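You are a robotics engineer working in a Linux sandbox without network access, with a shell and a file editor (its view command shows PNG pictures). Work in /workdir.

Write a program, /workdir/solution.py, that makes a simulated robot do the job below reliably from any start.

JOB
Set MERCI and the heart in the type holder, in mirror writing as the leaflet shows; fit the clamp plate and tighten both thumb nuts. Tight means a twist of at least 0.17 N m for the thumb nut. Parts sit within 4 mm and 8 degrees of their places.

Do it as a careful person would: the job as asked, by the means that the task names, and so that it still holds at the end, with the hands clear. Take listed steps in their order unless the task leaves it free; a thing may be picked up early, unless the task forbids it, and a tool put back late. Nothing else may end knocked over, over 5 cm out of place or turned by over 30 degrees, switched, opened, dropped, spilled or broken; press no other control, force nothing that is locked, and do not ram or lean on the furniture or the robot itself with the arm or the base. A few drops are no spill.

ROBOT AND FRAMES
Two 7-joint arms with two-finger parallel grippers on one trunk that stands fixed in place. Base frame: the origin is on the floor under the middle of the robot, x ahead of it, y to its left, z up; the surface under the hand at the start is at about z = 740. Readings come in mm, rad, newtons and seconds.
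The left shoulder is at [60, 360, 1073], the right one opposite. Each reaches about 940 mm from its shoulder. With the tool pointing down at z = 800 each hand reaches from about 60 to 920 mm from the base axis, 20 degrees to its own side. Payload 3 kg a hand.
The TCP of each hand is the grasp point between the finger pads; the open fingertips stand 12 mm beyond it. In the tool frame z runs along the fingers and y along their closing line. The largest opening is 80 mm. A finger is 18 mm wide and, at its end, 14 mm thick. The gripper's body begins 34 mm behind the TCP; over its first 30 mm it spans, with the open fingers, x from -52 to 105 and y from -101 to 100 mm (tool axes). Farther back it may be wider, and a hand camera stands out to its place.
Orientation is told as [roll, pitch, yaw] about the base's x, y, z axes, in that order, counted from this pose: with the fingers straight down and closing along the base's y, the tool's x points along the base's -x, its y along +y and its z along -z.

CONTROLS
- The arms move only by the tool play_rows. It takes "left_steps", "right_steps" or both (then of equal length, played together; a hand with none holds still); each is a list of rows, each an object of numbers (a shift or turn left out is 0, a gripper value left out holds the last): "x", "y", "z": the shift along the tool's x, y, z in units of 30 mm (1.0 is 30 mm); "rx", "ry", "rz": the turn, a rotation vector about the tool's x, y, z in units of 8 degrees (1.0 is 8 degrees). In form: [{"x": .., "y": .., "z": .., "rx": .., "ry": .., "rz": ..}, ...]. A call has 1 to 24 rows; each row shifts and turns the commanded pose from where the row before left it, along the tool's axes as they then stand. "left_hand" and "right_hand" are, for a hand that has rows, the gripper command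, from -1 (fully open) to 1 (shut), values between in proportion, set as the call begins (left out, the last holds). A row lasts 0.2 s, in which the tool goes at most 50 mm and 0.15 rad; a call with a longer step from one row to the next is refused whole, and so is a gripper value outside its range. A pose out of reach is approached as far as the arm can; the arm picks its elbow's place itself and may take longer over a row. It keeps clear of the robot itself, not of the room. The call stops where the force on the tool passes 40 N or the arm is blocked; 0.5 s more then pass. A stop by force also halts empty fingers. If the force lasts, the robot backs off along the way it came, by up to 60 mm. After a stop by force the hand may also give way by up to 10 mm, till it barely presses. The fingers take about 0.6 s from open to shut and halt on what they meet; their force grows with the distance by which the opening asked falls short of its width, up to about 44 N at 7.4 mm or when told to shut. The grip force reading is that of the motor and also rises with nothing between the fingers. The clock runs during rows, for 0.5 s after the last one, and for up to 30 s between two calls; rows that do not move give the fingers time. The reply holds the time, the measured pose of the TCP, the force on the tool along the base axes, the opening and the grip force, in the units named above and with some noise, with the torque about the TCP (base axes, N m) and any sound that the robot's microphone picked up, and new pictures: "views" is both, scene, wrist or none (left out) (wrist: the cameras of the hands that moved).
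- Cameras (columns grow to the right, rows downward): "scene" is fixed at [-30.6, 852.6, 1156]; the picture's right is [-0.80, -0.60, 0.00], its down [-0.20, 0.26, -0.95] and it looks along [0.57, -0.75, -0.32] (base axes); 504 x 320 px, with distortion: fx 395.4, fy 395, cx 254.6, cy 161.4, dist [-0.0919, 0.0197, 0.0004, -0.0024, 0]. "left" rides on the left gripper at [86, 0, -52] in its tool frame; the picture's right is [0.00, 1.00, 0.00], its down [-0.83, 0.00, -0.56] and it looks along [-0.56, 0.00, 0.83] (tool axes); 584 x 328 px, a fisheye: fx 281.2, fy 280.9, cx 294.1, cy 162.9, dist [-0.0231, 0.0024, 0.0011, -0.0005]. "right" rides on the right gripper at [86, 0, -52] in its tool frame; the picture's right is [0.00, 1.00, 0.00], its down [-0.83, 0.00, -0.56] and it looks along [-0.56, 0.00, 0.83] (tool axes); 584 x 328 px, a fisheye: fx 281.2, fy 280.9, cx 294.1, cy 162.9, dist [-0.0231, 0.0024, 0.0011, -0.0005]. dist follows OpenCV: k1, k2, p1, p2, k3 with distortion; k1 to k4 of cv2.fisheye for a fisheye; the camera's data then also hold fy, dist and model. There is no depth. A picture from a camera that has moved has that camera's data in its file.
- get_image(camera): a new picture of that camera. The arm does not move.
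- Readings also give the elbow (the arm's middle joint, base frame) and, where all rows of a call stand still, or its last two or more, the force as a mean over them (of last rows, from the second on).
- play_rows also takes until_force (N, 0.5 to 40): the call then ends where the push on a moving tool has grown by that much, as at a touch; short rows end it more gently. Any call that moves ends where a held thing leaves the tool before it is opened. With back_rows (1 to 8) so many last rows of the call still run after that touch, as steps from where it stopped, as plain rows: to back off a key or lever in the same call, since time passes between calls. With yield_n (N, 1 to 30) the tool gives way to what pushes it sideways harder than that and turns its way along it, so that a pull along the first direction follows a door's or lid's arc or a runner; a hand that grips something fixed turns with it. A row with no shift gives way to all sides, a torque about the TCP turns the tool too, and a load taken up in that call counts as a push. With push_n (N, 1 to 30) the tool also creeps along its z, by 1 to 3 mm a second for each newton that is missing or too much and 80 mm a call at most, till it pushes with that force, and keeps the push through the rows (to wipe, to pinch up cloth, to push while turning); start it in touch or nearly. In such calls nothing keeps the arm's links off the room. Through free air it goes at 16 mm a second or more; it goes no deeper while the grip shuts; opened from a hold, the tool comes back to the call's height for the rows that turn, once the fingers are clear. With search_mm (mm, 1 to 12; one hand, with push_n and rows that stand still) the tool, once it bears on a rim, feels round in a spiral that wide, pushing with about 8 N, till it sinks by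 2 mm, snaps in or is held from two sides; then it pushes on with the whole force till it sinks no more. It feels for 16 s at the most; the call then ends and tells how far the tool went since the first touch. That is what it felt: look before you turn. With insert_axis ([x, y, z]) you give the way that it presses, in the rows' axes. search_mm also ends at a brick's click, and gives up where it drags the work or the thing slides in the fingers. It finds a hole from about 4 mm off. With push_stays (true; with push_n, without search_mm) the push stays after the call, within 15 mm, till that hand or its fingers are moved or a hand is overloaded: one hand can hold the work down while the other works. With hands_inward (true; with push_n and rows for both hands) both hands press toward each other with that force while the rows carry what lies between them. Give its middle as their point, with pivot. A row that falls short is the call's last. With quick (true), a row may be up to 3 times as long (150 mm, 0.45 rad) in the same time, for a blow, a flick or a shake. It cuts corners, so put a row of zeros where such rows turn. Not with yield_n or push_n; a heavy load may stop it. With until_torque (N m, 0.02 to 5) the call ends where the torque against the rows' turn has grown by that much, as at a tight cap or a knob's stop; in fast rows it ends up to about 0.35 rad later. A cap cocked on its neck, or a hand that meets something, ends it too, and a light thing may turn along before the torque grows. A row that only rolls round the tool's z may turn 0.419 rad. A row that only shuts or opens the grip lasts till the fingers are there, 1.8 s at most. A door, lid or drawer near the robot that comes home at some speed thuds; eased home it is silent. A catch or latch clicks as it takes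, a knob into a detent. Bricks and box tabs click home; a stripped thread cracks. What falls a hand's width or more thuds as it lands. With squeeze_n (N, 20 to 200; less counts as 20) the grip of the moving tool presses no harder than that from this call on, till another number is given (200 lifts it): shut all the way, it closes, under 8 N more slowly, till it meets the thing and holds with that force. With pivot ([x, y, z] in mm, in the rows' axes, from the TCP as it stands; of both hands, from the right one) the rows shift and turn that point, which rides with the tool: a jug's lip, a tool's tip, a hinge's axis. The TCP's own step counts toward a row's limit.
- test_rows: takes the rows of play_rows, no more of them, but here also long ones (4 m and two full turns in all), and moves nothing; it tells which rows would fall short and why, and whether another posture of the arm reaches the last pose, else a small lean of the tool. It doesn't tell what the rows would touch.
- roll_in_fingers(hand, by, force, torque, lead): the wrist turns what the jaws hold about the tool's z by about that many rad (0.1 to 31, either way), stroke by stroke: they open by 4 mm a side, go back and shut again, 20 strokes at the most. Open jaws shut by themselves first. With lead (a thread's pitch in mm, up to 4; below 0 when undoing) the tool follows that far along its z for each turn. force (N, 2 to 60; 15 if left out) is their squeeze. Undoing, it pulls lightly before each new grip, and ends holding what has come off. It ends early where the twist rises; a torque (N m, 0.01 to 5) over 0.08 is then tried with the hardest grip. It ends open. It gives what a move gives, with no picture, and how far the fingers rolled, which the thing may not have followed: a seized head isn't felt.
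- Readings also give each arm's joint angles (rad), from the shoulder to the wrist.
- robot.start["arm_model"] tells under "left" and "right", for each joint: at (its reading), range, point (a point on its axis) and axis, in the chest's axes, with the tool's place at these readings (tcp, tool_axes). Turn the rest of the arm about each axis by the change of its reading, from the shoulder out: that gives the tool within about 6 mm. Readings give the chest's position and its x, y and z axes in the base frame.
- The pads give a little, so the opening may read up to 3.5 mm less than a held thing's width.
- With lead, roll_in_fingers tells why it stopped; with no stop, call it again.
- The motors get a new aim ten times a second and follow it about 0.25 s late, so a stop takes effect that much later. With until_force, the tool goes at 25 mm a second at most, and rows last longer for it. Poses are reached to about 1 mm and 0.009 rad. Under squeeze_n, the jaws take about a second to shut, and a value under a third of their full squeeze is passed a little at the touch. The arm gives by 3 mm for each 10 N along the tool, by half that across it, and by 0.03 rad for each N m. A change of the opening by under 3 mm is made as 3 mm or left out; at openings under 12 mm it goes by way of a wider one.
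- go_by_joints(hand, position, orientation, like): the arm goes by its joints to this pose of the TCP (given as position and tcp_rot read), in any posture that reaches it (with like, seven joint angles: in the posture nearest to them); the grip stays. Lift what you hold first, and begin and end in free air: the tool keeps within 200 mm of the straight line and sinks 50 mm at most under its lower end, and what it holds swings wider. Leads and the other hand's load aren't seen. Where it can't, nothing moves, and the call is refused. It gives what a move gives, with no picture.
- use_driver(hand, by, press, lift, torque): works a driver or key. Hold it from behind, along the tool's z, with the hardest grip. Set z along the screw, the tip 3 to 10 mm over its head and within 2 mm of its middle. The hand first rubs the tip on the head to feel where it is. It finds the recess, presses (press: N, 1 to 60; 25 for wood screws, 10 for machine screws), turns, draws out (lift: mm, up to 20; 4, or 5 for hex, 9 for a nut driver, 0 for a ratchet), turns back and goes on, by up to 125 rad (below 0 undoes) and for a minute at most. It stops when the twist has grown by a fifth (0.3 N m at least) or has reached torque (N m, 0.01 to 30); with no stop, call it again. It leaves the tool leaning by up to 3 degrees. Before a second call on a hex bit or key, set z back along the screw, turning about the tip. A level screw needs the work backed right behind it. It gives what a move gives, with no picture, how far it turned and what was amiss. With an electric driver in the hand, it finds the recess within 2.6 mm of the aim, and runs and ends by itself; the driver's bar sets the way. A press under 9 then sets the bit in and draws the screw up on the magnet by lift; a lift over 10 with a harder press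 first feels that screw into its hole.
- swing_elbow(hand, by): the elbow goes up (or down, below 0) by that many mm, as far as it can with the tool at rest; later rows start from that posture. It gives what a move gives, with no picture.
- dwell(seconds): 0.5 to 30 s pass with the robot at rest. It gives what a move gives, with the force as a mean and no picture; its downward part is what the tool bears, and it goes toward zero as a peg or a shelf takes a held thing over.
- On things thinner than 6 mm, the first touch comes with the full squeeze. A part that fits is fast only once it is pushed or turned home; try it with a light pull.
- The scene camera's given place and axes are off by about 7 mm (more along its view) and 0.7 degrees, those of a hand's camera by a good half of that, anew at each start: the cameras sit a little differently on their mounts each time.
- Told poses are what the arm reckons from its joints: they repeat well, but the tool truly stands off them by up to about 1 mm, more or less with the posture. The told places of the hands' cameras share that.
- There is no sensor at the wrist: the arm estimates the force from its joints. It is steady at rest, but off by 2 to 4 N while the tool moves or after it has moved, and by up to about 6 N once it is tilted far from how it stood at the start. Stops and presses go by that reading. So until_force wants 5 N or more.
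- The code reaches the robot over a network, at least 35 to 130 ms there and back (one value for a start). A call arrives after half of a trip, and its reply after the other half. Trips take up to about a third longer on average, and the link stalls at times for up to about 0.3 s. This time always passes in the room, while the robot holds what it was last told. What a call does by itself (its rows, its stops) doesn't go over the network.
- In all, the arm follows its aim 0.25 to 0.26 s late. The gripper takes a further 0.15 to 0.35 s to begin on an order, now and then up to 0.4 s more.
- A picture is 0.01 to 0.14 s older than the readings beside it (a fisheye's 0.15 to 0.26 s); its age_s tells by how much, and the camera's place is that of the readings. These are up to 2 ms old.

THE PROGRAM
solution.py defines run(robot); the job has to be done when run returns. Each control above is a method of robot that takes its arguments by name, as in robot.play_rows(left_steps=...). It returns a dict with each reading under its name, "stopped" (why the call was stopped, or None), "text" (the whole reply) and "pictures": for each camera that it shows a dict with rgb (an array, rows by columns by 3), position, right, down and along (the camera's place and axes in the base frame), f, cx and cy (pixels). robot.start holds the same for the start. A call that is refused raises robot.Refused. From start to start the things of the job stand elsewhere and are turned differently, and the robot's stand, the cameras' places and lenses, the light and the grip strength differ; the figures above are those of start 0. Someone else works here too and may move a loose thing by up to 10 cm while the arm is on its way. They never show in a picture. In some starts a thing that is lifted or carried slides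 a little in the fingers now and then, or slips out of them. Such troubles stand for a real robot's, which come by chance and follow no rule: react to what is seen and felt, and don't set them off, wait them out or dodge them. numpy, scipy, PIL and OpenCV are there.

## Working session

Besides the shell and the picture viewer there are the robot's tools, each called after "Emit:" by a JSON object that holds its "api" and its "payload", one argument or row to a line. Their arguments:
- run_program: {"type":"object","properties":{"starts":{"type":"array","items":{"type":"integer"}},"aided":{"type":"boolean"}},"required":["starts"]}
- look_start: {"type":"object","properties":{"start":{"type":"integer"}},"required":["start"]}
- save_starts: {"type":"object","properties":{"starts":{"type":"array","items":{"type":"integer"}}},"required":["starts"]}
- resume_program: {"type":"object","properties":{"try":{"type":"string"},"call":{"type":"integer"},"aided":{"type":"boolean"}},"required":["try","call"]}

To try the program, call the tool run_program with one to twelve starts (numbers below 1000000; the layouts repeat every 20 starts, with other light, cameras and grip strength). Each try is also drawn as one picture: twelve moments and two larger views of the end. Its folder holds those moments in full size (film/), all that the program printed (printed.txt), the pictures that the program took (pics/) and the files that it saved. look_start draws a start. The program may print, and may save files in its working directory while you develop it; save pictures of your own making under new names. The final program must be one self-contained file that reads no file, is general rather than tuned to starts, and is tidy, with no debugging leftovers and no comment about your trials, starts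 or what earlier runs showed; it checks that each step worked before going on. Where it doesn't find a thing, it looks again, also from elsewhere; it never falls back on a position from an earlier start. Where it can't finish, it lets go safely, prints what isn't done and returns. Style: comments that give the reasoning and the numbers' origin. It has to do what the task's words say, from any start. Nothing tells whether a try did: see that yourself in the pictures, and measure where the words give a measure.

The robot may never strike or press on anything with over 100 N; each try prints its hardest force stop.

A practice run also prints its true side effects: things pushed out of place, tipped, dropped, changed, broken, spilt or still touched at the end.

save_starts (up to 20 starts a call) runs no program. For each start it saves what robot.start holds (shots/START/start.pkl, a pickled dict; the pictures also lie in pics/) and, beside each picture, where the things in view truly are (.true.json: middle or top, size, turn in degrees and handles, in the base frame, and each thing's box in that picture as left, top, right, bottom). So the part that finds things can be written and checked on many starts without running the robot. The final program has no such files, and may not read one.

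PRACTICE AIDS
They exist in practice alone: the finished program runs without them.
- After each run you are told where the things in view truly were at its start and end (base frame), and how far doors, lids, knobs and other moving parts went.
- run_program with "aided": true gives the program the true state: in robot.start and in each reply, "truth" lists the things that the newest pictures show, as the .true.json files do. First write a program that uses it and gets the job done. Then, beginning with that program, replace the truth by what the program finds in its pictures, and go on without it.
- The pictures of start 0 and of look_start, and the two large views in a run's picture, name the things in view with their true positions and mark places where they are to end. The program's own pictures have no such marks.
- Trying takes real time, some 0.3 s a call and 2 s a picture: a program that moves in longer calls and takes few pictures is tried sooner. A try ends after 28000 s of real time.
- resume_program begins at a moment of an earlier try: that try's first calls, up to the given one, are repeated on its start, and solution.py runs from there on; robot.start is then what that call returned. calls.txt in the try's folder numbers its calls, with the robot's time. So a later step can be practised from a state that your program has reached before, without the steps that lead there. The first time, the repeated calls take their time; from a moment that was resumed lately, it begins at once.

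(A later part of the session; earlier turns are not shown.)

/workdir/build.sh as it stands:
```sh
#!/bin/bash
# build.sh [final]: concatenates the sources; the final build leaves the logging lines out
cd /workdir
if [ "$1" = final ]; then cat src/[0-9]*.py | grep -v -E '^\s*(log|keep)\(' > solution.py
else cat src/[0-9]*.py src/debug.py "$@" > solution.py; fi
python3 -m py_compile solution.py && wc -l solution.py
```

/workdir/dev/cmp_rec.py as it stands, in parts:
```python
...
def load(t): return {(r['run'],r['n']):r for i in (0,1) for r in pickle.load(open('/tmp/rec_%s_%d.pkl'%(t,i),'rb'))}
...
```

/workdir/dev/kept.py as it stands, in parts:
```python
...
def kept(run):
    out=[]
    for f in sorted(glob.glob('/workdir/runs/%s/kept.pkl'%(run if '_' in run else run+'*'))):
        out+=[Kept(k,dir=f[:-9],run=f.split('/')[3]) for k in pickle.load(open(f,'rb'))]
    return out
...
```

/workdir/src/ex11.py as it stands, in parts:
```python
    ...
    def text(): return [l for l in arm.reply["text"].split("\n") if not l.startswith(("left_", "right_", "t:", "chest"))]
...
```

```bash
cd /workdir; cat > /tmp/iview.py <<'EOF'
import pickle,glob,json,numpy as np
from PIL import Image, ImageDraw
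tiles=[]
for run in ('064_start130','064_start131','064_start132','064_start133','064_start134','064_start136'):
    K=pickle.load(open(f'runs/{run}/kept.pkl','rb'))
    for k in K:
        if k['kind']=='I' and k['tag'] in('examine','last'):
            for v in k['views'][:2]:
                t=[t for t in v['truth'] if 'letter i' in t['name']]
                fs=glob.glob(f"runs/{run}/pics/{v['n']:03d}_{v['side']}.png")
                if not t or not fs: continue
                cam=v['tool']@v['eye']['mount']; p=np.linalg.inv(cam)@np.r_[t[0]['centre'],1]
                r=np.hypot(*p[:2]); a=np.arctan2(r,p[2]); cx,cy=p[:2]/r*a*v['eye']['focal']+v['eye']['centre']
                d=cam[:3,3]-t[0]['centre']; az=(np.degrees(np.arctan2(d[1],d[0]))-t[0]['yaw']+180)%360-180
                im=Image.open(fs[0]).convert('RGB').crop((int(cx-42),int(cy-42),int(cx+42),int(cy+42))).resize((225,225),Image.BICUBIC)
                ImageDraw.Draw(im).text((3,3),"from %d"%az,fill=(255,255,255))
                tiles.append((az,np.array(im)))
tiles=[t for _,t in sorted(tiles,key=lambda t:t[0])][:18]; tiles+=[np.zeros((225,225,3),np.uint8)]*(18-len(tiles))
Image.fromarray(np.vstack([np.hstack(tiles[i:i+6]) for i in (0,6,12)])).save('/workdir/pics/i_sides.png')
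EOF
python3 /tmp/iview.py; grep -n -B8 -A8 "search None" runs/064*/log.txt | cut -c1-170
```

```text
runs/064_start132/log.txt-92- 371   711 hold M 0.91 [-0.4 -0.0 0.0 0.0 -0.0 0.0] 17.50
runs/064_start132/log.txt-93- 373   714 hold M 0.91 [0.2 0.0 0.0 0.0 -0.0 -0.0] 17.50
runs/064_start132/log.txt-94- 373   714 holder 0.83 [-1.5 -0.7 -0.0 0.0 0.0 0.1]
runs/064_start132/log.txt-95- 376   720 press M 6 29.00 -0.38 [-0.0 0.6 9.1] [-0.3 1.1 0.3]
runs/064_start132/log.txt-96- 378   723    stopped: play_rows stopped in row 6 (left hand): the force on the tool changed by as much as was asked; the commanded pose now 
runs/064_start132/log.txt-97- 378   723 press M 6 7.50 3.52 [-0.2 0.4 3.5] [-0.1 -0.1 0.5]
runs/064_start132/log.txt-98- 379   724    stopped: play_rows stopped in row 4 (left hand): the force on the tool changed by as much as was asked; the commanded pose now 
runs/064_start132/log.txt-99- 379   724 press M 10 7.50 3.42 [-0.3 0.4 3.4] [0.2 0.1 1.9]
runs/064_start132/log.txt:100: 380   741 search None ['the left tool went since the first touch: [-0.6, 3.4, -1.5]']
runs/064_start132/log.txt-101- 381   742    stopped: play_rows stopped in row 3 (left hand): the force on the tool changed by as much as was asked; the commanded pose now
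runs/064_start132/log.txt-102- 381   742 press M 6 7.50 1.82 [2.7 0.7 1.8] [-0.5 0.3 2.1]
runs/064_start132/log.txt-103- 385   747 holder 0.80 [1.7 0.9 -0.0 0.0 -0.0 -0.2]
runs/064_start132/log.txt-104- 385   747 in place M 0.00 0.95 [-1.6 -0.5 -0.0 0.0 0.0 0.0]
runs/064_start132/log.txt-105- 385   747 STEP set the stamp E
runs/064_start132/log.txt-106- 385   747 plan E {'fine': True} left [391.0 480.9 762.3 23.0 10.0 -0.0] [382.7 86.5 774.2 -87.0 10.0 -0.0] [-6.5 0.0 22.2]
runs/064_start132/log.txt-107- 387   751 last look E True 0.87 0.92 0.85 [-0.4 -0.1 0.0 0.0 0.0 1.6]
runs/064_start132/log.txt-108- 390   757 grip 17.50 18.00 [0.1 0.2 1.0 -0.1 -0.2 0.2]
```

View /workdir/pics/i_sides.png

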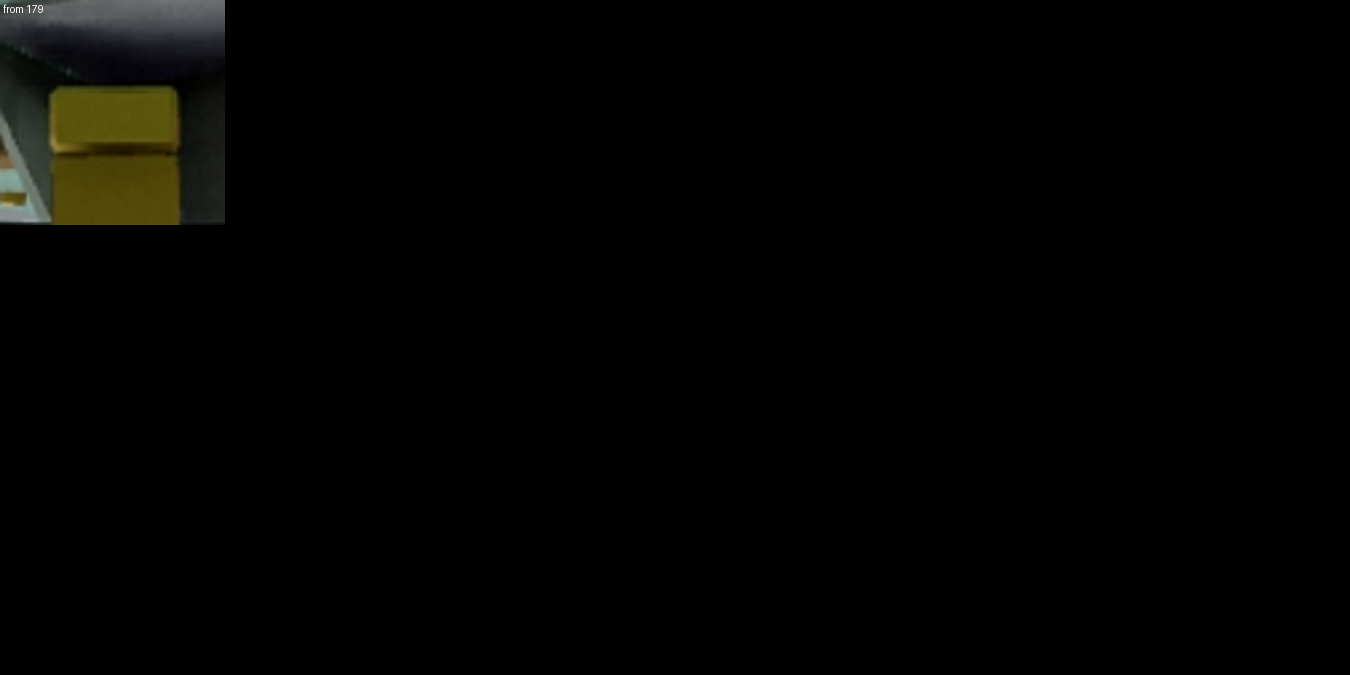

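```bash
cd /workdir; ls runs/064_start130/pics | head -8 | tr '\n' ' '; grep -n "pics/" dev/*.py | head -3; sed -i "s/fs=glob.glob(f\"runs\/{run}\/pics\/{v\['n'\]:03d}_{v\['side'\]}.png\")/fs=sorted(glob.glob(f'runs\/{run}\/pics\/*.png'),key=lambda f:int(f.split('\/')[-1].split('_')[0])); fs=[f for f in fs if not f.split('\/')[-1].startswith('000_')][v['i']:v['i']+1]/" /tmp/iview.py; python3 /tmp/iview.py
```

```text
000_left.json 000_left.png 000_right.json 000_right.png 000_scene.json 000_scene.png 009_left.json 009_left.png dev/cam.py:44:def sheet(T,cols,f='pics/m1.png'):
dev/data.py:5:def sheet(T,cols,f='/workdir/pics/m1.png'):
dev/kept.py:7:    fs=sorted(glob.glob(dir+'/pics/*t.json'),key=lambda f:int(f.split('/')[-1].split('_')[0])); fs=[f for f in fs if '/000_' not in f]
```

View /workdir/pics/i_sides.png

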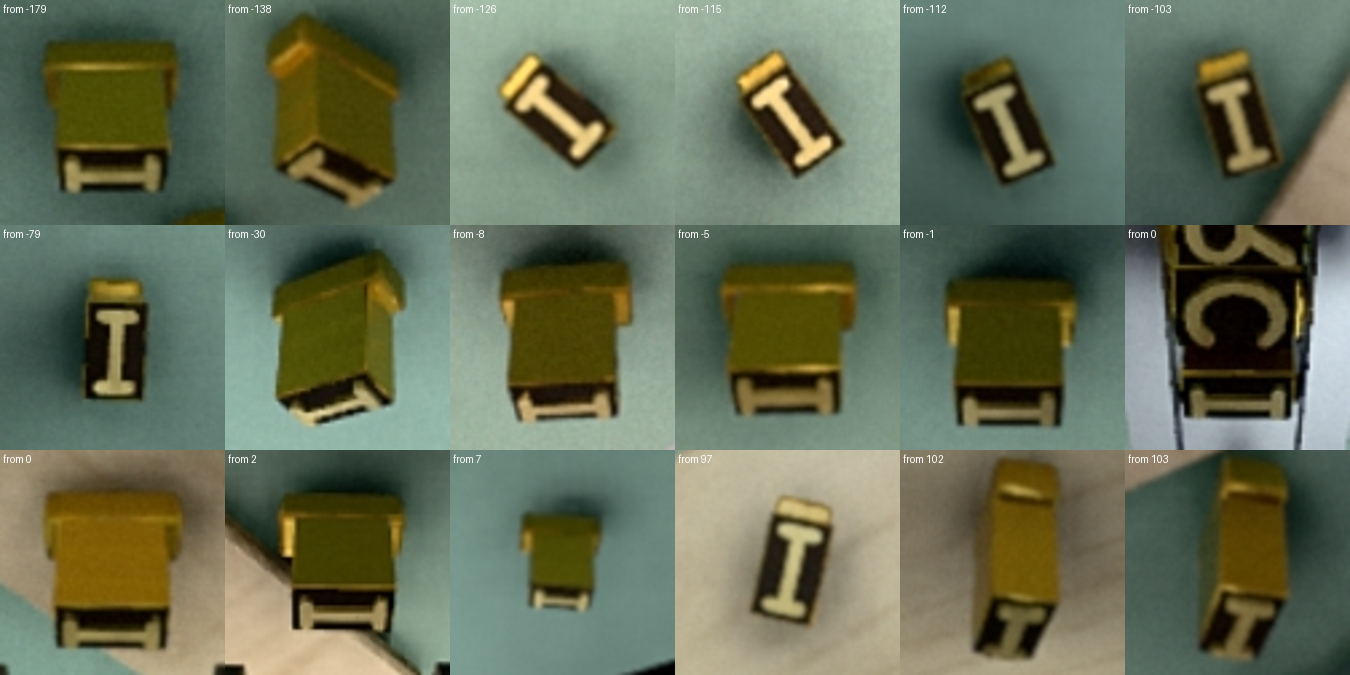

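```bash
cd /workdir; ./build.sh final; python3 dev/lint.py; awk 'length>120' solution.py | wc -l; grep -n -i -E "\b(trial|debug|practice|truth|earlier run|start [0-9]|layout|open\(|pickle|log\(\"|keep\()" solution.py; head -48 solution.py; rm -rf /tmp/src_final2; cp -r src /tmp/src_final2; cp solution.py /tmp/solution_final2.py; diff /tmp/solution_final1.py solution.py
```

```text
2228 solution.py
unused: ['run']
undefined: set()
0
"""Set MERCI and the heart in the type holder, fit the clamp plate and tighten both thumb nuts.

The hand cameras survey the table from above and then look at each thing from near, where its known shape
is fitted to the pictures. Every part is looked at again before it is gripped, in the fingers and in its
seat. After any trouble the table is surveyed anew, and the work goes on from what is found there.
"""
import copy
import itertools
from collections import Counter
from contextlib import suppress
from functools import cache, cached_property, lru_cache, partial

import cv2
import numpy as np
from scipy.optimize import least_squares
from scipy.spatial.transform import Rotation

# Lengths are in mm and angles in degrees, unless a name or a comment says otherwise.
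TABLE = 740.0
UP = np.array([0.0, 0.0, 1.0])


class Trouble(Exception):
    """A step did not work out; the caller may look again and retry."""


class Stalled(Trouble):
    """An arm has come to a joint's stop or too near the robot itself, without touching anything."""


class OutOfSight(Trouble):
    """No hand's camera can get near a place."""


# A fit may also break down on a picture that shows nothing of what was expected.
FAULTS = (Trouble, ValueError, cv2.error)


# ----------------------------------------------------------------------------- frames and boxes

def frame(position=(0, 0, 0), yaw=0.0, pitch=0.0, roll=0.0):
    """4 x 4 pose: turned about x, then y, then z, then shifted."""
    pose = np.eye(4)
    pose[:3, :3] = Rotation.from_euler("xyz", [roll, pitch, yaw], degrees=True).as_matrix()
    pose[:3, 3] = position
    return pose


257a258
>                 "brass": np.maximum(yellow, self.rgb[..., 0] > 248),      # on the dark plate, also where it glares
1101a1103,1105
>         if np.linalg.norm(miss[:3]) > 3:
>             # That is more than scatter: rows are steps in tool axes, so a slight turn adds up over a long way.
>             self.aim[:3] = self.where[:3]
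1536c1540
< # asked. At about the second the pads slip, which spares the thread.
---
> # asked. At about the second the pads slip even in the hardest grip, which spares the thread.
1681,1683c1685,1688
<         bench.fitted = {name: part for name, part in bench.fitted.items() if name in WORD}
<         # Under the plate the stamps can't have moved.
<         if len(bench.fitted) == len(WORD) and self.in_place("plate", views):
---
>         clamped = any(name in bench.fitted for name in NUTS)
>         bench.fitted = {name: part for name, part in bench.fitted.items() if name not in NUTS}
>         # Under a nut the plate can't have moved, nor the stamps under the plate.
>         if clamped or all(name in bench.fitted for name in WORD) and self.in_place("plate", views):
1790c1795,1801
<             bench.loose.append(part)
---
>             # A nut that is found round a stud has been started there.
>             studs = [name for name in NUTS if part.kind == "nut" and "plate" in bench.fitted
>                      and apart(part.pose, bench.holder @ SEATS[name]) < 3 and tilt_of(part.pose) < 10]
>             if studs:
>                 bench.fitted[studs[0]] = part
>             else:
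>                 bench.loose.append(part)
1820c1831
<             clear = share > 0.5 if name == "plate" else share > 0.4 and chart(views, top[None], "yellow").mean() > 0.4
---
>             clear = share > 0.5 if name == "plate" else share > 0.4 and chart(views, top[None], "brass").mean() > 0.4
2012c2023,2025
<             arm.move([np.r_[way(0, along)[:2], arm.aim[2], way(0)[3:]]])
---
>             # Feeling its way, the part may have slid past this place already.
>             if arm.aim[2] > way(height - 3)[2]:
>                 arm.move([np.r_[way(0, along)[:2], arm.aim[2], way(0)[3:]]])
2017c2030
<                 arm.press(np.r_[arm.aim[:2], way(deeper + 2)[2], arm.aim[3:]], 1.5, force)
---
>                 arm.press(raised(arm.aim, min(0, way(deeper + 2)[2] - arm.aim[2])), 1.5, force)
2109c2122
<     def stroke(self, arm, way, torque):
---
>     def stroke(self, arm, way, torque, squeeze):
2113c2126
<                            force=30, torque=torque, lead=PITCH)
---
>                            force=squeeze, torque=torque, lead=PITCH)
2125c2138
<             tight = any(self.stroke(arm, way, TIGHT) for _ in range(15))
---
>             tight = any(self.stroke(arm, way, TIGHT, 30) for _ in range(15))
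2127,2130c2140,2145
<                 # A single reading may be a peak. Harder strokes give a margin, and two last ones are the test.
<                 for _ in range(5):
<                     self.stroke(arm, way, FIRM)
<                 tight = all(self.stroke(arm, way, TIGHT) for _ in range(2))
---
>                 # A single reading may be a peak. Strokes in the hardest grip give a margin; then the twist has to
>                 # show twice more. How well its rise is felt depends on the first grip, so the tests vary that.
>                 for _ in range(8):
>                     self.stroke(arm, way, FIRM, 60)
>                 tests = (self.stroke(arm, way, TIGHT, squeeze) for squeeze in (15, 30) * 3)
>                 tight = any(tests) and any(tests)
```

Emit:
{"api": "run_program", "payload": {
  "starts": [117,119,135,138,140,142,167]
}}

```text
start 117: the program ran to its end; ended at 1962 s after 812 calls; force stops 0; side effects: none; picture: runs/065_start117/film.png
truly, at the start (base frame, mm): type holder middle [448.0, 75.0, 757.0], turned -83.0 degrees; heart stamp middle [261.0, 300.0, 754.0], turned -67.0 degrees; letter i stamp middle [540.0, 346.0, 754.0], turned -168.0 degrees; letter c stamp middle [252.0, 131.0, 754.0], turned -41.0 degrees; letter r stamp middle [437.0, 199.0, 754.0], turned -9.0 degrees; letter e stamp middle [542.0, 415.0, 754.0], turned 76.0 degrees; letter m stamp middle [302.0, 36.0, 754.0], turned -86.0 degrees; clamp plate middle [425.0, -172.0, 756.0], turned -55.0 degrees; thumb nut middle [244.0, 58.0, 746.0], turned 10.0 degrees; thumb nut middle [319.0, -166.0, 751.0], turned -92.0 degrees; leaflet middle [715.0, 95.0, 873.0], turned -106.0 degrees; letter a stamp middle [374.0, 361.0, 760.0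], turned -90.0 degrees; clamp rest middle [400.0, -189.0, 747.0], turned -55.0 degrees; letter l stamp middle [436.0, 309.0, 760.0], turned -90.0 degrees; type board middle [405.0, 335.0, 743.0], turned -90.0 degrees; small flower middle [318.0, 643.0, 758.0], turned -56.0 degrees
truly, at the end (base frame, mm): type holder middle [449.0, 76.0, 757.0], turned -85.0 degrees; heart stamp middle [396.0, 107.0, 766.0], turned -85.0 degrees; letter i stamp middle [398.0, 91.0, 766.0], turned -85.0 degrees; letter c stamp middle [399.0, 78.0, 766.0], turned -85.0 degrees; letter r stamp middle [400.0, 63.0, 766.0], turned -85.0 degrees; letter e stamp middle [402.0, 50.0, 766.0], turned -85.0 degrees; letter m stamp middle [403.0, 35.0, 766.0], turned -85.0 degrees; clamp plate middle [400.0, 71.0, 762.0], turned -85.0 degrees; thumb nut middle [393.0, 140.0, 770.0], turned -72.0 degrees; thumb nut middle [405.0, 4.0, 770.0], turned 165.0 degrees; keychain bar middle [415.0, -720.0, 814.0], turned -90.0 degrees; small flower middle [318.0, 643.0, 758.0], turned -56.0 degrees; small flower middle [318.0, 709.0, 758.0], turned -73.0 degrees; small flower middle [384.0, 677.0, 758.0], turned -22.0 degrees; small flower middle [384.0, 742.0, 758.0], turned -39.0 degrees; new bead middle [378.0, -591.0, 757.0], turned -90.0 degrees
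Trying to set the stamp R: the left arm was stopped in row 4 (left hand): the held thing left the tool; the commanded pose is now the measured one.
Trying to set the stamp I: the left arm was stopped in row 10 (left hand): the held thing left the tool; the commanded pose is now the measured one.
Trying to put thumb nut 2 on its stud: the nut did not go in.
Trying to put thumb nut 2 on its stud: the nut is not where it was.
Done: the type is set and clamped.

start 119: the program ran to its end; ended at 1608 s after 577 calls; force stops 0; side effects: none; picture: runs/065_start119/film.png
truly, at the start (base frame, mm): type holder middle [482.0, 58.0, 757.0], turned 89.0 degrees; heart stamp middle [400.0, 311.0, 754.0], turned 46.0 degrees; letter i stamp middle [378.0, 177.0, 754.0], turned -158.0 degrees; letter c stamp middle [383.0, 231.0, 754.0], turned 2.0 degrees; letter r stamp middle [360.0, 67.0, 754.0], turned -106.0 degrees; letter e stamp middle [712.0, 242.0, 754.0], turned -43.0 degrees; letter m stamp middle [504.0, 355.0, 760.0], turned 160.0 degrees; clamp plate middle [575.0, -212.0, 756.0], turned -90.0 degrees; thumb nut middle [632.0, 21.0, 746.0], turned -150.0 degrees; thumb nut middle [354.0, -97.0, 746.0], turned -36.0 degrees; leaflet middle [806.0, -15.0, 873.0], turned -96.0 degrees; clamp rest middle [545.0, -212.0, 747.0], turned -90.0 degrees; letter a stamp middle [463.0, 310.0, 760.0], turned -91.0 degrees; letter l stamp middle [524.0, 257.0, 760.0], turned -91.0 degrees; type board middle [494.0, 283.0, 743.0], turned -91.0 degrees; small flower middle [417.0, 593.0, 758.0], turned -56.0 degrees
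truly, at the end (base frame, mm): type holder middle [481.0, 61.0, 757.0], turned 89.0 degrees; heart stamp middle [531.0, 24.0, 766.0], turned 89.0 degrees; letter i stamp middle [531.0, 41.0, 766.0], turned -91.0 degrees; letter c stamp middle [531.0, 54.0, 766.0], turned 89.0 degrees; letter r stamp middle [531.0, 69.0, 766.0], turned 89.0 degrees; letter e stamp middle [532.0, 82.0, 766.0], turned 89.0 degrees; letter m stamp middle [532.0, 98.0, 766.0], turned 89.0 degrees; clamp plate middle [531.0, 61.0, 762.0], turned -91.0 degrees; thumb nut middle [533.0, 128.0, 770.0], turned 57.0 degrees; thumb nut middle [531.0, -8.0, 770.0], turned -80.0 degrees; keychain bar middle [515.0, -770.0, 814.0], turned -90.0 degrees; new bead middle [478.0, -641.0, 757.0], turned -90.0 degrees; small peg board middle [450.0, 660.0, 750.0], turned -90.0 degrees; end knob middle [478.0, -587.0, 755.0], turned -90.0 degrees; large bead middle [532.0, -641.0, 757.0], turned -90.0 degrees; small bead middle [478.0, -533.0, 754.0], turned -90.0 degrees
Done: the type is set and clamped.

start 135: the program ran to its end; ended at 1695 s after 619 calls; force stops 0; side effects: none; picture: runs/065_start135/film.png
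truly, at the start (base frame, mm): type holder middle [480.0, -15.0, 757.0], turned -90.0 degrees; heart stamp middle [333.0, 36.0, 754.0], turned 22.0 degrees; letter i stamp middle [265.0, 292.0, 754.0], turned -47.0 degrees; letter c stamp middle [373.0, 98.0, 754.0], turned -77.0 degrees; letter r stamp middle [303.0, 249.0, 754.0], turned -121.0 degrees; letter e stamp middle [502.0, 241.0, 754.0], turned -31.0 degrees; letter m stamp middle [562.0, 178.0, 754.0], turned 40.0 degrees; clamp plate middle [468.0, -276.0, 756.0], turned -82.0 degrees; thumb nut middle [489.0, -146.0, 746.0], turned 96.0 degrees; thumb nut middle [294.0, -206.0, 746.0], turned -53.0 degrees; leaflet middle [688.0, -77.0, 873.0], turned -87.0 degrees; letter a stamp middle [374.0, 261.0, 760.0], turned -90.0 degrees; letter l stamp middle [436.0, 209.0, 760.0], turned -90.0 degrees; clamp rest middle [438.0, -280.0, 747.0], turned -82.0 degrees; type board middle [405.0, 235.0, 743.0], turned -90.0 degrees; small flower middle [318.0, 543.0, 758.0], turned -56.0 degrees
truly, at the end (base frame, mm): type holder middle [477.0, -21.0, 757.0], turned -90.0 degrees; heart stamp middle [428.0, 15.0, 766.0], turned -90.0 degrees; letter i stamp middle [427.0, -1.0, 766.0], turned -90.0 degrees; letter c stamp middle [427.0, -15.0, 766.0], turned -90.0 degrees; letter r stamp middle [427.0, -30.0, 766.0], turned -90.0 degrees; letter e stamp middle [427.0, -43.0, 766.0], turned -90.0 degrees; letter m stamp middle [427.0, -59.0, 766.0], turned -90.0 degrees; clamp plate middle [428.0, -22.0, 762.0], turned -90.0 degrees; thumb nut middle [426.0, -89.0, 770.0], turned -35.0 degrees; thumb nut middle [427.0, 47.0, 770.0], turned -76.0 degrees; small flower middle [317.0, 675.0, 758.0], turned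 -90.0 degrees; new bead middle [378.0, -691.0, 757.0], turned -90.0 degrees; small flower middle [384.0, 642.0, 758.0], turned -39.0 degrees; small flower middle [317.0, 609.0, 758.0], turned -73.0 degrees; end knob middle [378.0, -637.0, 755.0], turned -90.0 degrees; keychain bar middle [415.0, -820.0, 814.0], turned -90.0 degrees
Trying to set the stamp I: the I does not sit right.
Done: the type is set and clamped.

start 138: the program ran to its end; ended at 1556 s after 561 calls; force stops 0; side effects: none; picture: runs/065_start138/film.png
truly, at the start (base frame, mm): type holder middle [544.0, 6.0, 757.0], turned -86.0 degrees; heart stamp middle [487.0, 449.0, 758.0], turned -169.0 degrees; letter i stamp middle [402.0, 42.0, 754.0], turned -16.0 degrees; letter c stamp middle [371.0, 347.0, 754.0], turned -138.0 degrees; letter r stamp middle [535.0, 185.0, 754.0], turned -151.0 degrees; letter e stamp middle [389.0, 179.0, 754.0], turned 125.0 degrees; letter m stamp middle [591.0, 147.0, 754.0], turned 94.0 degrees; clamp plate middle [451.0, -201.0, 756.0], turned -70.0 degrees; thumb nut middle [572.0, -159.0, 746.0], turned 5.0 degrees; thumb nut middle [406.0, -16.0, 746.0], turned 70.0 degrees; letter l stamp middle [556.0, 303.0, 760.0], turned -90.0 degrees; letter a stamp middle [494.0, 355.0, 760.0], turned -90.0 degrees; type board middle [525.0, 329.0, 743.0], turned -90.0 degrees; clamp rest middle [423.0, -211.0, 747.0], turned -70.0 degrees; leaflet middle [800.0, 40.0, 873.0], turned -92.0 degrees; twine reel middle [910.0, 400.0, 770.0], turned -20.0 degrees
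truly, at the end (base frame, mm): type holder middle [544.0, 6.0, 757.0], turned -87.0 degrees; heart stamp middle [492.0, 39.0, 766.0], turned -87.0 degrees; letter i stamp middle [493.0, 23.0, 766.0], turned -87.0 degrees; letter c stamp middle [493.0, 9.0, 766.0], turned -87.0 degrees; letter r stamp middle [494.0, -5.0, 766.0], turned -87.0 degrees; letter e stamp middle [494.0, -19.0, 766.0], turned -87.0 degrees; letter m stamp middle [496.0, -34.0, 766.0], turned -87.0 degrees; clamp plate middle [494.0, 3.0, 762.0], turned -87.0 degrees; thumb nut middle [490.0, 71.0, 770.0], turned -41.0 degrees; thumb nut middle [497.0, -65.0, 770.0], turned -63.0 degrees; keychain bar middle [515.0, -770.0, 814.0], turned -90.0 degrees; new bead middle [478.0, -641.0, 757.0], turned -90.0 degrees; small peg board middle [450.0, 660.0, 750.0], turned -90.0 degrees; end knob middle [478.0, -587.0, 755.0], turned -90.0 degrees; large bead middle [532.0, -641.0, 757.0], turned -90.0 degrees; small bead middle [478.0, -533.0, 754.0], turned -90.0 degrees
Done: the type is set and clamped.

start 140: the program ran to its end; ended at 1811 s after 661 calls; force stops 0; side effects: none; picture: runs/065_start140/film.png
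truly, at the start (base frame, mm): type holder middle [425.0, 50.0, 757.0], turned 175.0 degrees; heart stamp middle [608.0, 388.0, 754.0], turned -32.0 degrees; letter i stamp middle [516.0, 157.0, 745.0], turned 161.0 degrees; letter c stamp middle [373.0, 367.0, 748.0], turned -144.0 degrees; letter r stamp middle [326.0, 371.0, 754.0], turned 9.0 degrees; letter e stamp middle [569.0, 151.0, 754.0], turned 7.0 degrees; letter m stamp middle [357.0, 241.0, 754.0], turned -110.0 degrees; clamp plate middle [399.0, -195.0, 756.0], turned -93.0 degrees; thumb nut middle [465.0, -220.0, 746.0], turned -122.0 degrees; thumb nut middle [560.0, 4.0, 746.0], turned -81.0 degrees; leaflet middle [715.0, 33.0, 873.0], turned -85.0 degrees; letter a stamp middle [424.0, 311.0, 760.0], turned -90.0 degrees; letter l stamp middle [486.0, 259.0, 760.0], turned -90.0 degrees; type board middle [455.0, 285.0, 743.0], turned -90.0 degrees; small flower middle [367.0, 593.0, 758.0], turned -56.0 degrees; small flower middle [434.0, 627.0, 758.0], turned -22.0 degrees
truly, at the end (base frame, mm): type holder middle [425.0, 47.0, 757.0], turned 174.0 degrees; heart stamp middle [466.0, 93.0, 766.0], turned 174.0 degrees; letter i stamp middle [450.0, 94.0, 766.0], turned 174.0 degrees; letter c stamp middle [437.0, 96.0, 766.0], turned 174.0 degrees; letter r stamp middle [422.0, 97.0, 766.0], turned 174.0 degrees; letter e stamp middle [409.0, 99.0, 766.0], turned 174.0 degrees; letter m stamp middle [393.0, 100.0, 766.0], turned 174.0 degrees; clamp plate middle [431.0, 96.0, 762.0], turned -6.0 degrees; thumb nut middle [363.0, 104.0, 770.0], turned 105.0 degrees; thumb nut middle [498.0, 90.0, 770.0], turned -93.0 degrees; keychain bar middle [465.0, -770.0, 814.0], turned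 -90.0 degrees; small flower middle [367.0, 593.0, 758.0], turned -56.0 degrees; new bead middle [428.0, -641.0, 757.0], turned -90.0 degrees; small flower middle [434.0, 627.0, 758.0], turned -22.0 degrees; small peg board middle [400.0, 660.0, 750.0], turned -90.0 degrees; end knob middle [428.0, -587.0, 755.0], turned -90.0 degrees
Done: the type is set and clamped.

start 142: the program ran to its end; ended at 1728 s after 634 calls; force stops 0; side effects: none; picture: runs/065_start142/film.png
truly, at the start (base frame, mm): type holder middle [589.0, -143.0, 757.0], turned -173.0 degrees; heart stamp middle [467.0, 122.0, 754.0], turned -144.0 degrees; letter i stamp middle [649.0, 94.0, 760.0], turned 76.0 degrees; letter c stamp middle [658.0, 11.0, 760.0], turned -149.0 degrees; letter r stamp middle [498.0, 52.0, 754.0], turned 101.0 degrees; letter e stamp middle [719.0, 6.0, 754.0], turned 48.0 degrees; letter m stamp middle [594.0, 264.0, 754.0], turned 9.0 degrees; clamp plate middle [596.0, -409.0, 756.0], turned -73.0 degrees; thumb nut middle [743.0, -392.0, 746.0], turned 124.0 degrees; thumb nut middle [658.0, -272.0, 746.0], turned -179.0 degrees; letter a stamp middle [574.0, 111.0, 760.0], turned -90.0 degrees; type board middle [605.0, 85.0, 743.0], turned -90.0 degrees; letter l stamp middle [636.0, 59.0, 760.0], turned -90.0 degrees; small flower middle [518.0, 393.0, 758.0], turned -56.0 degrees; clamp rest middle [568.0, -418.0, 747.0], turned -73.0 degrees; small flower middle [584.0, 426.0, 758.0], turned -22.0 degrees
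truly, at the end (base frame, mm): type holder middle [585.0, -145.0, 757.0], turned -171.0 degrees; heart stamp middle [612.0, -90.0, 766.0], turned -171.0 degrees; letter i stamp middle [597.0, -92.0, 766.0], turned 9.0 degrees; letter c stamp middle [583.0, -94.0, 766.0], turned -171.0 degrees; letter r stamp middle [569.0, -97.0, 766.0], turned -171.0 degrees; letter e stamp middle [556.0, -99.0, 766.0], turned -171.0 degrees; letter m stamp middle [540.0, -101.0, 766.0], turned -172.0 degrees; clamp plate middle [577.0, -96.0, 762.0], turned 9.0 degrees; thumb nut middle [644.0, -85.0, 770.0], turned 95.0 degrees; thumb nut middle [510.0, -105.0, 770.0], turned 64.0 degrees; small flower middle [517.0, 525.0, 758.0], turned -90.0 degrees; small bead middle [578.0, -679.0, 754.0], turned -90.0 degrees; small bead middle [578.0, -733.0, 754.0], turned -90.0 degrees
Trying to set the stamp M: not all stamps and nuts were found.
Done: the type is set and clamped.

start 167: the program ran to its end; ended at 2398 s after 977 calls; force stops 0; side effects: none; picture: runs/065_start167/film.png
truly, at the start (base frame, mm): type holder middle [316.0, -73.0, 757.0], turned -86.0 degrees; heart stamp middle [517.0, 184.0, 754.0], turned 6.0 degrees; letter i stamp middle [440.0, 305.0, 745.0], turned 141.0 degrees; letter c stamp middle [465.0, 55.0, 754.0], turned 103.0 degrees; letter r stamp middle [481.0, -115.0, 754.0], turned 81.0 degrees; letter e stamp middle [276.0, 131.0, 760.0], turned -140.0 degrees; letter m stamp middle [492.0, 123.0, 754.0], turned -63.0 degrees; clamp plate middle [372.0, -304.0, 756.0], turned -69.0 degrees; thumb nut middle [525.0, -258.0, 746.0], turned -52.0 degrees; thumb nut middle [286.0, -347.0, 750.0], turned 100.0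 degrees; leaflet middle [686.0, -111.0, 873.0], turned -94.0 degrees; letter l stamp middle [365.0, 189.0, 760.0], turned -101.0 degrees; clamp rest middle [344.0, -315.0, 747.0], turned -69.0 degrees; type board middle [340.0, 221.0, 743.0], turned -101.0 degrees; letter a stamp middle [314.0, 252.0, 760.0], turned -101.0 degrees; twine reel middle [810.0, 300.0, 770.0], turned -20.0 degrees
truly, at the end (base frame, mm): type holder middle [317.0, -79.0, 757.0], turned -86.0 degrees; heart stamp middle [264.0, -46.0, 766.0], turned -85.0 degrees; letter i stamp middle [265.0, -62.0, 766.0], turned -85.0 degrees; letter c stamp middle [266.0, -76.0, 766.0], turned -85.0 degrees; letter r stamp middle [268.0, -91.0, 766.0], turned -85.0 degrees; letter e stamp middle [269.0, -105.0, 766.0], turned -85.0 degrees; letter m stamp middle [270.0, -120.0, 766.0], turned -85.0 degrees; clamp plate middle [267.0, -83.0, 762.0], turned 94.0 degrees; thumb nut middle [272.0, -151.0, 770.0], turned -133.0 degrees; thumb nut middle [261.0, -15.0, 770.0], turned 121.0 degrees; small flower middle [317.0, 625.0, 758.0], turned -90.0 degrees; end knob middle [378.0, -687.0, 755.0], turned -90.0 degrees; small bead middle [378.0, -633.0, 754.0], turned -90.0 degrees; new bead middle [378.0, -741.0, 757.0], turned -90.0 degrees; small flower middle [384.0, 592.0, 758.0], turned -39.0 degrees; cracked bead middle [432.0, -687.0, 757.0], turned -90.0 degrees
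Trying to set the stamp M: not all stamps and nuts were found.
Trying to set the stamp R: the right arm was stopped in row 4 (right hand): the held thing left the tool; the commanded pose is now the measured one.
Trying to set the stamp R: the right arm has no free way.
Trying to put thumb nut 2 on its stud: the right arm was stopped in row 4 (right hand): the held thing left the tool; the commanded pose is now the measured one.
Done: the type is set and clamped.
```

View /workdir/runs/065_start167/film.png

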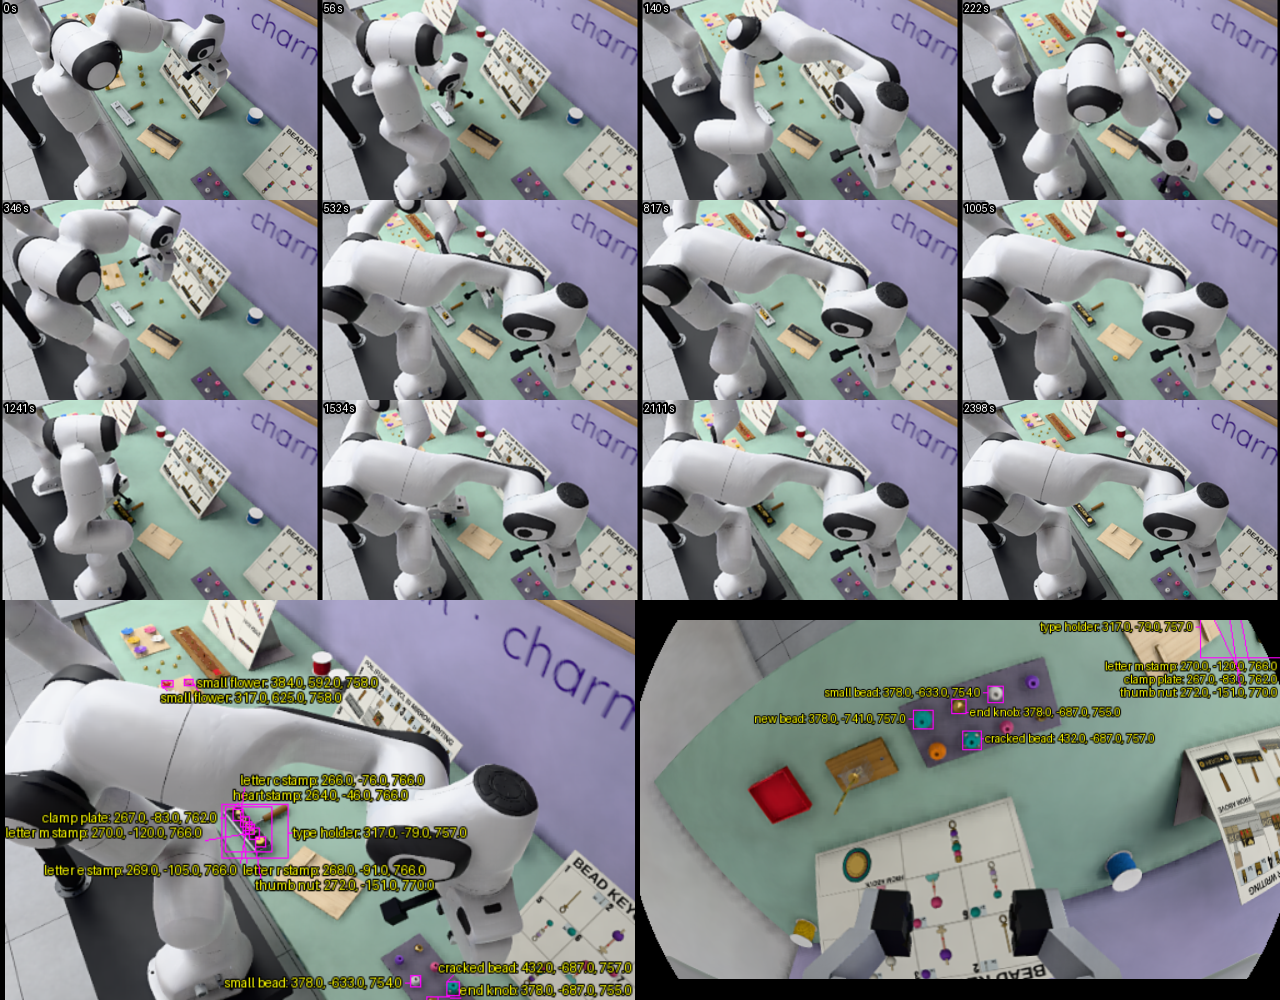

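```bash
cd /workdir; cmp solution.py /tmp/solution_final2.py && echo same; cmp solution.py runs/065_start167/solution.py && echo same-as-run
```

```text
same
same-as-run
```

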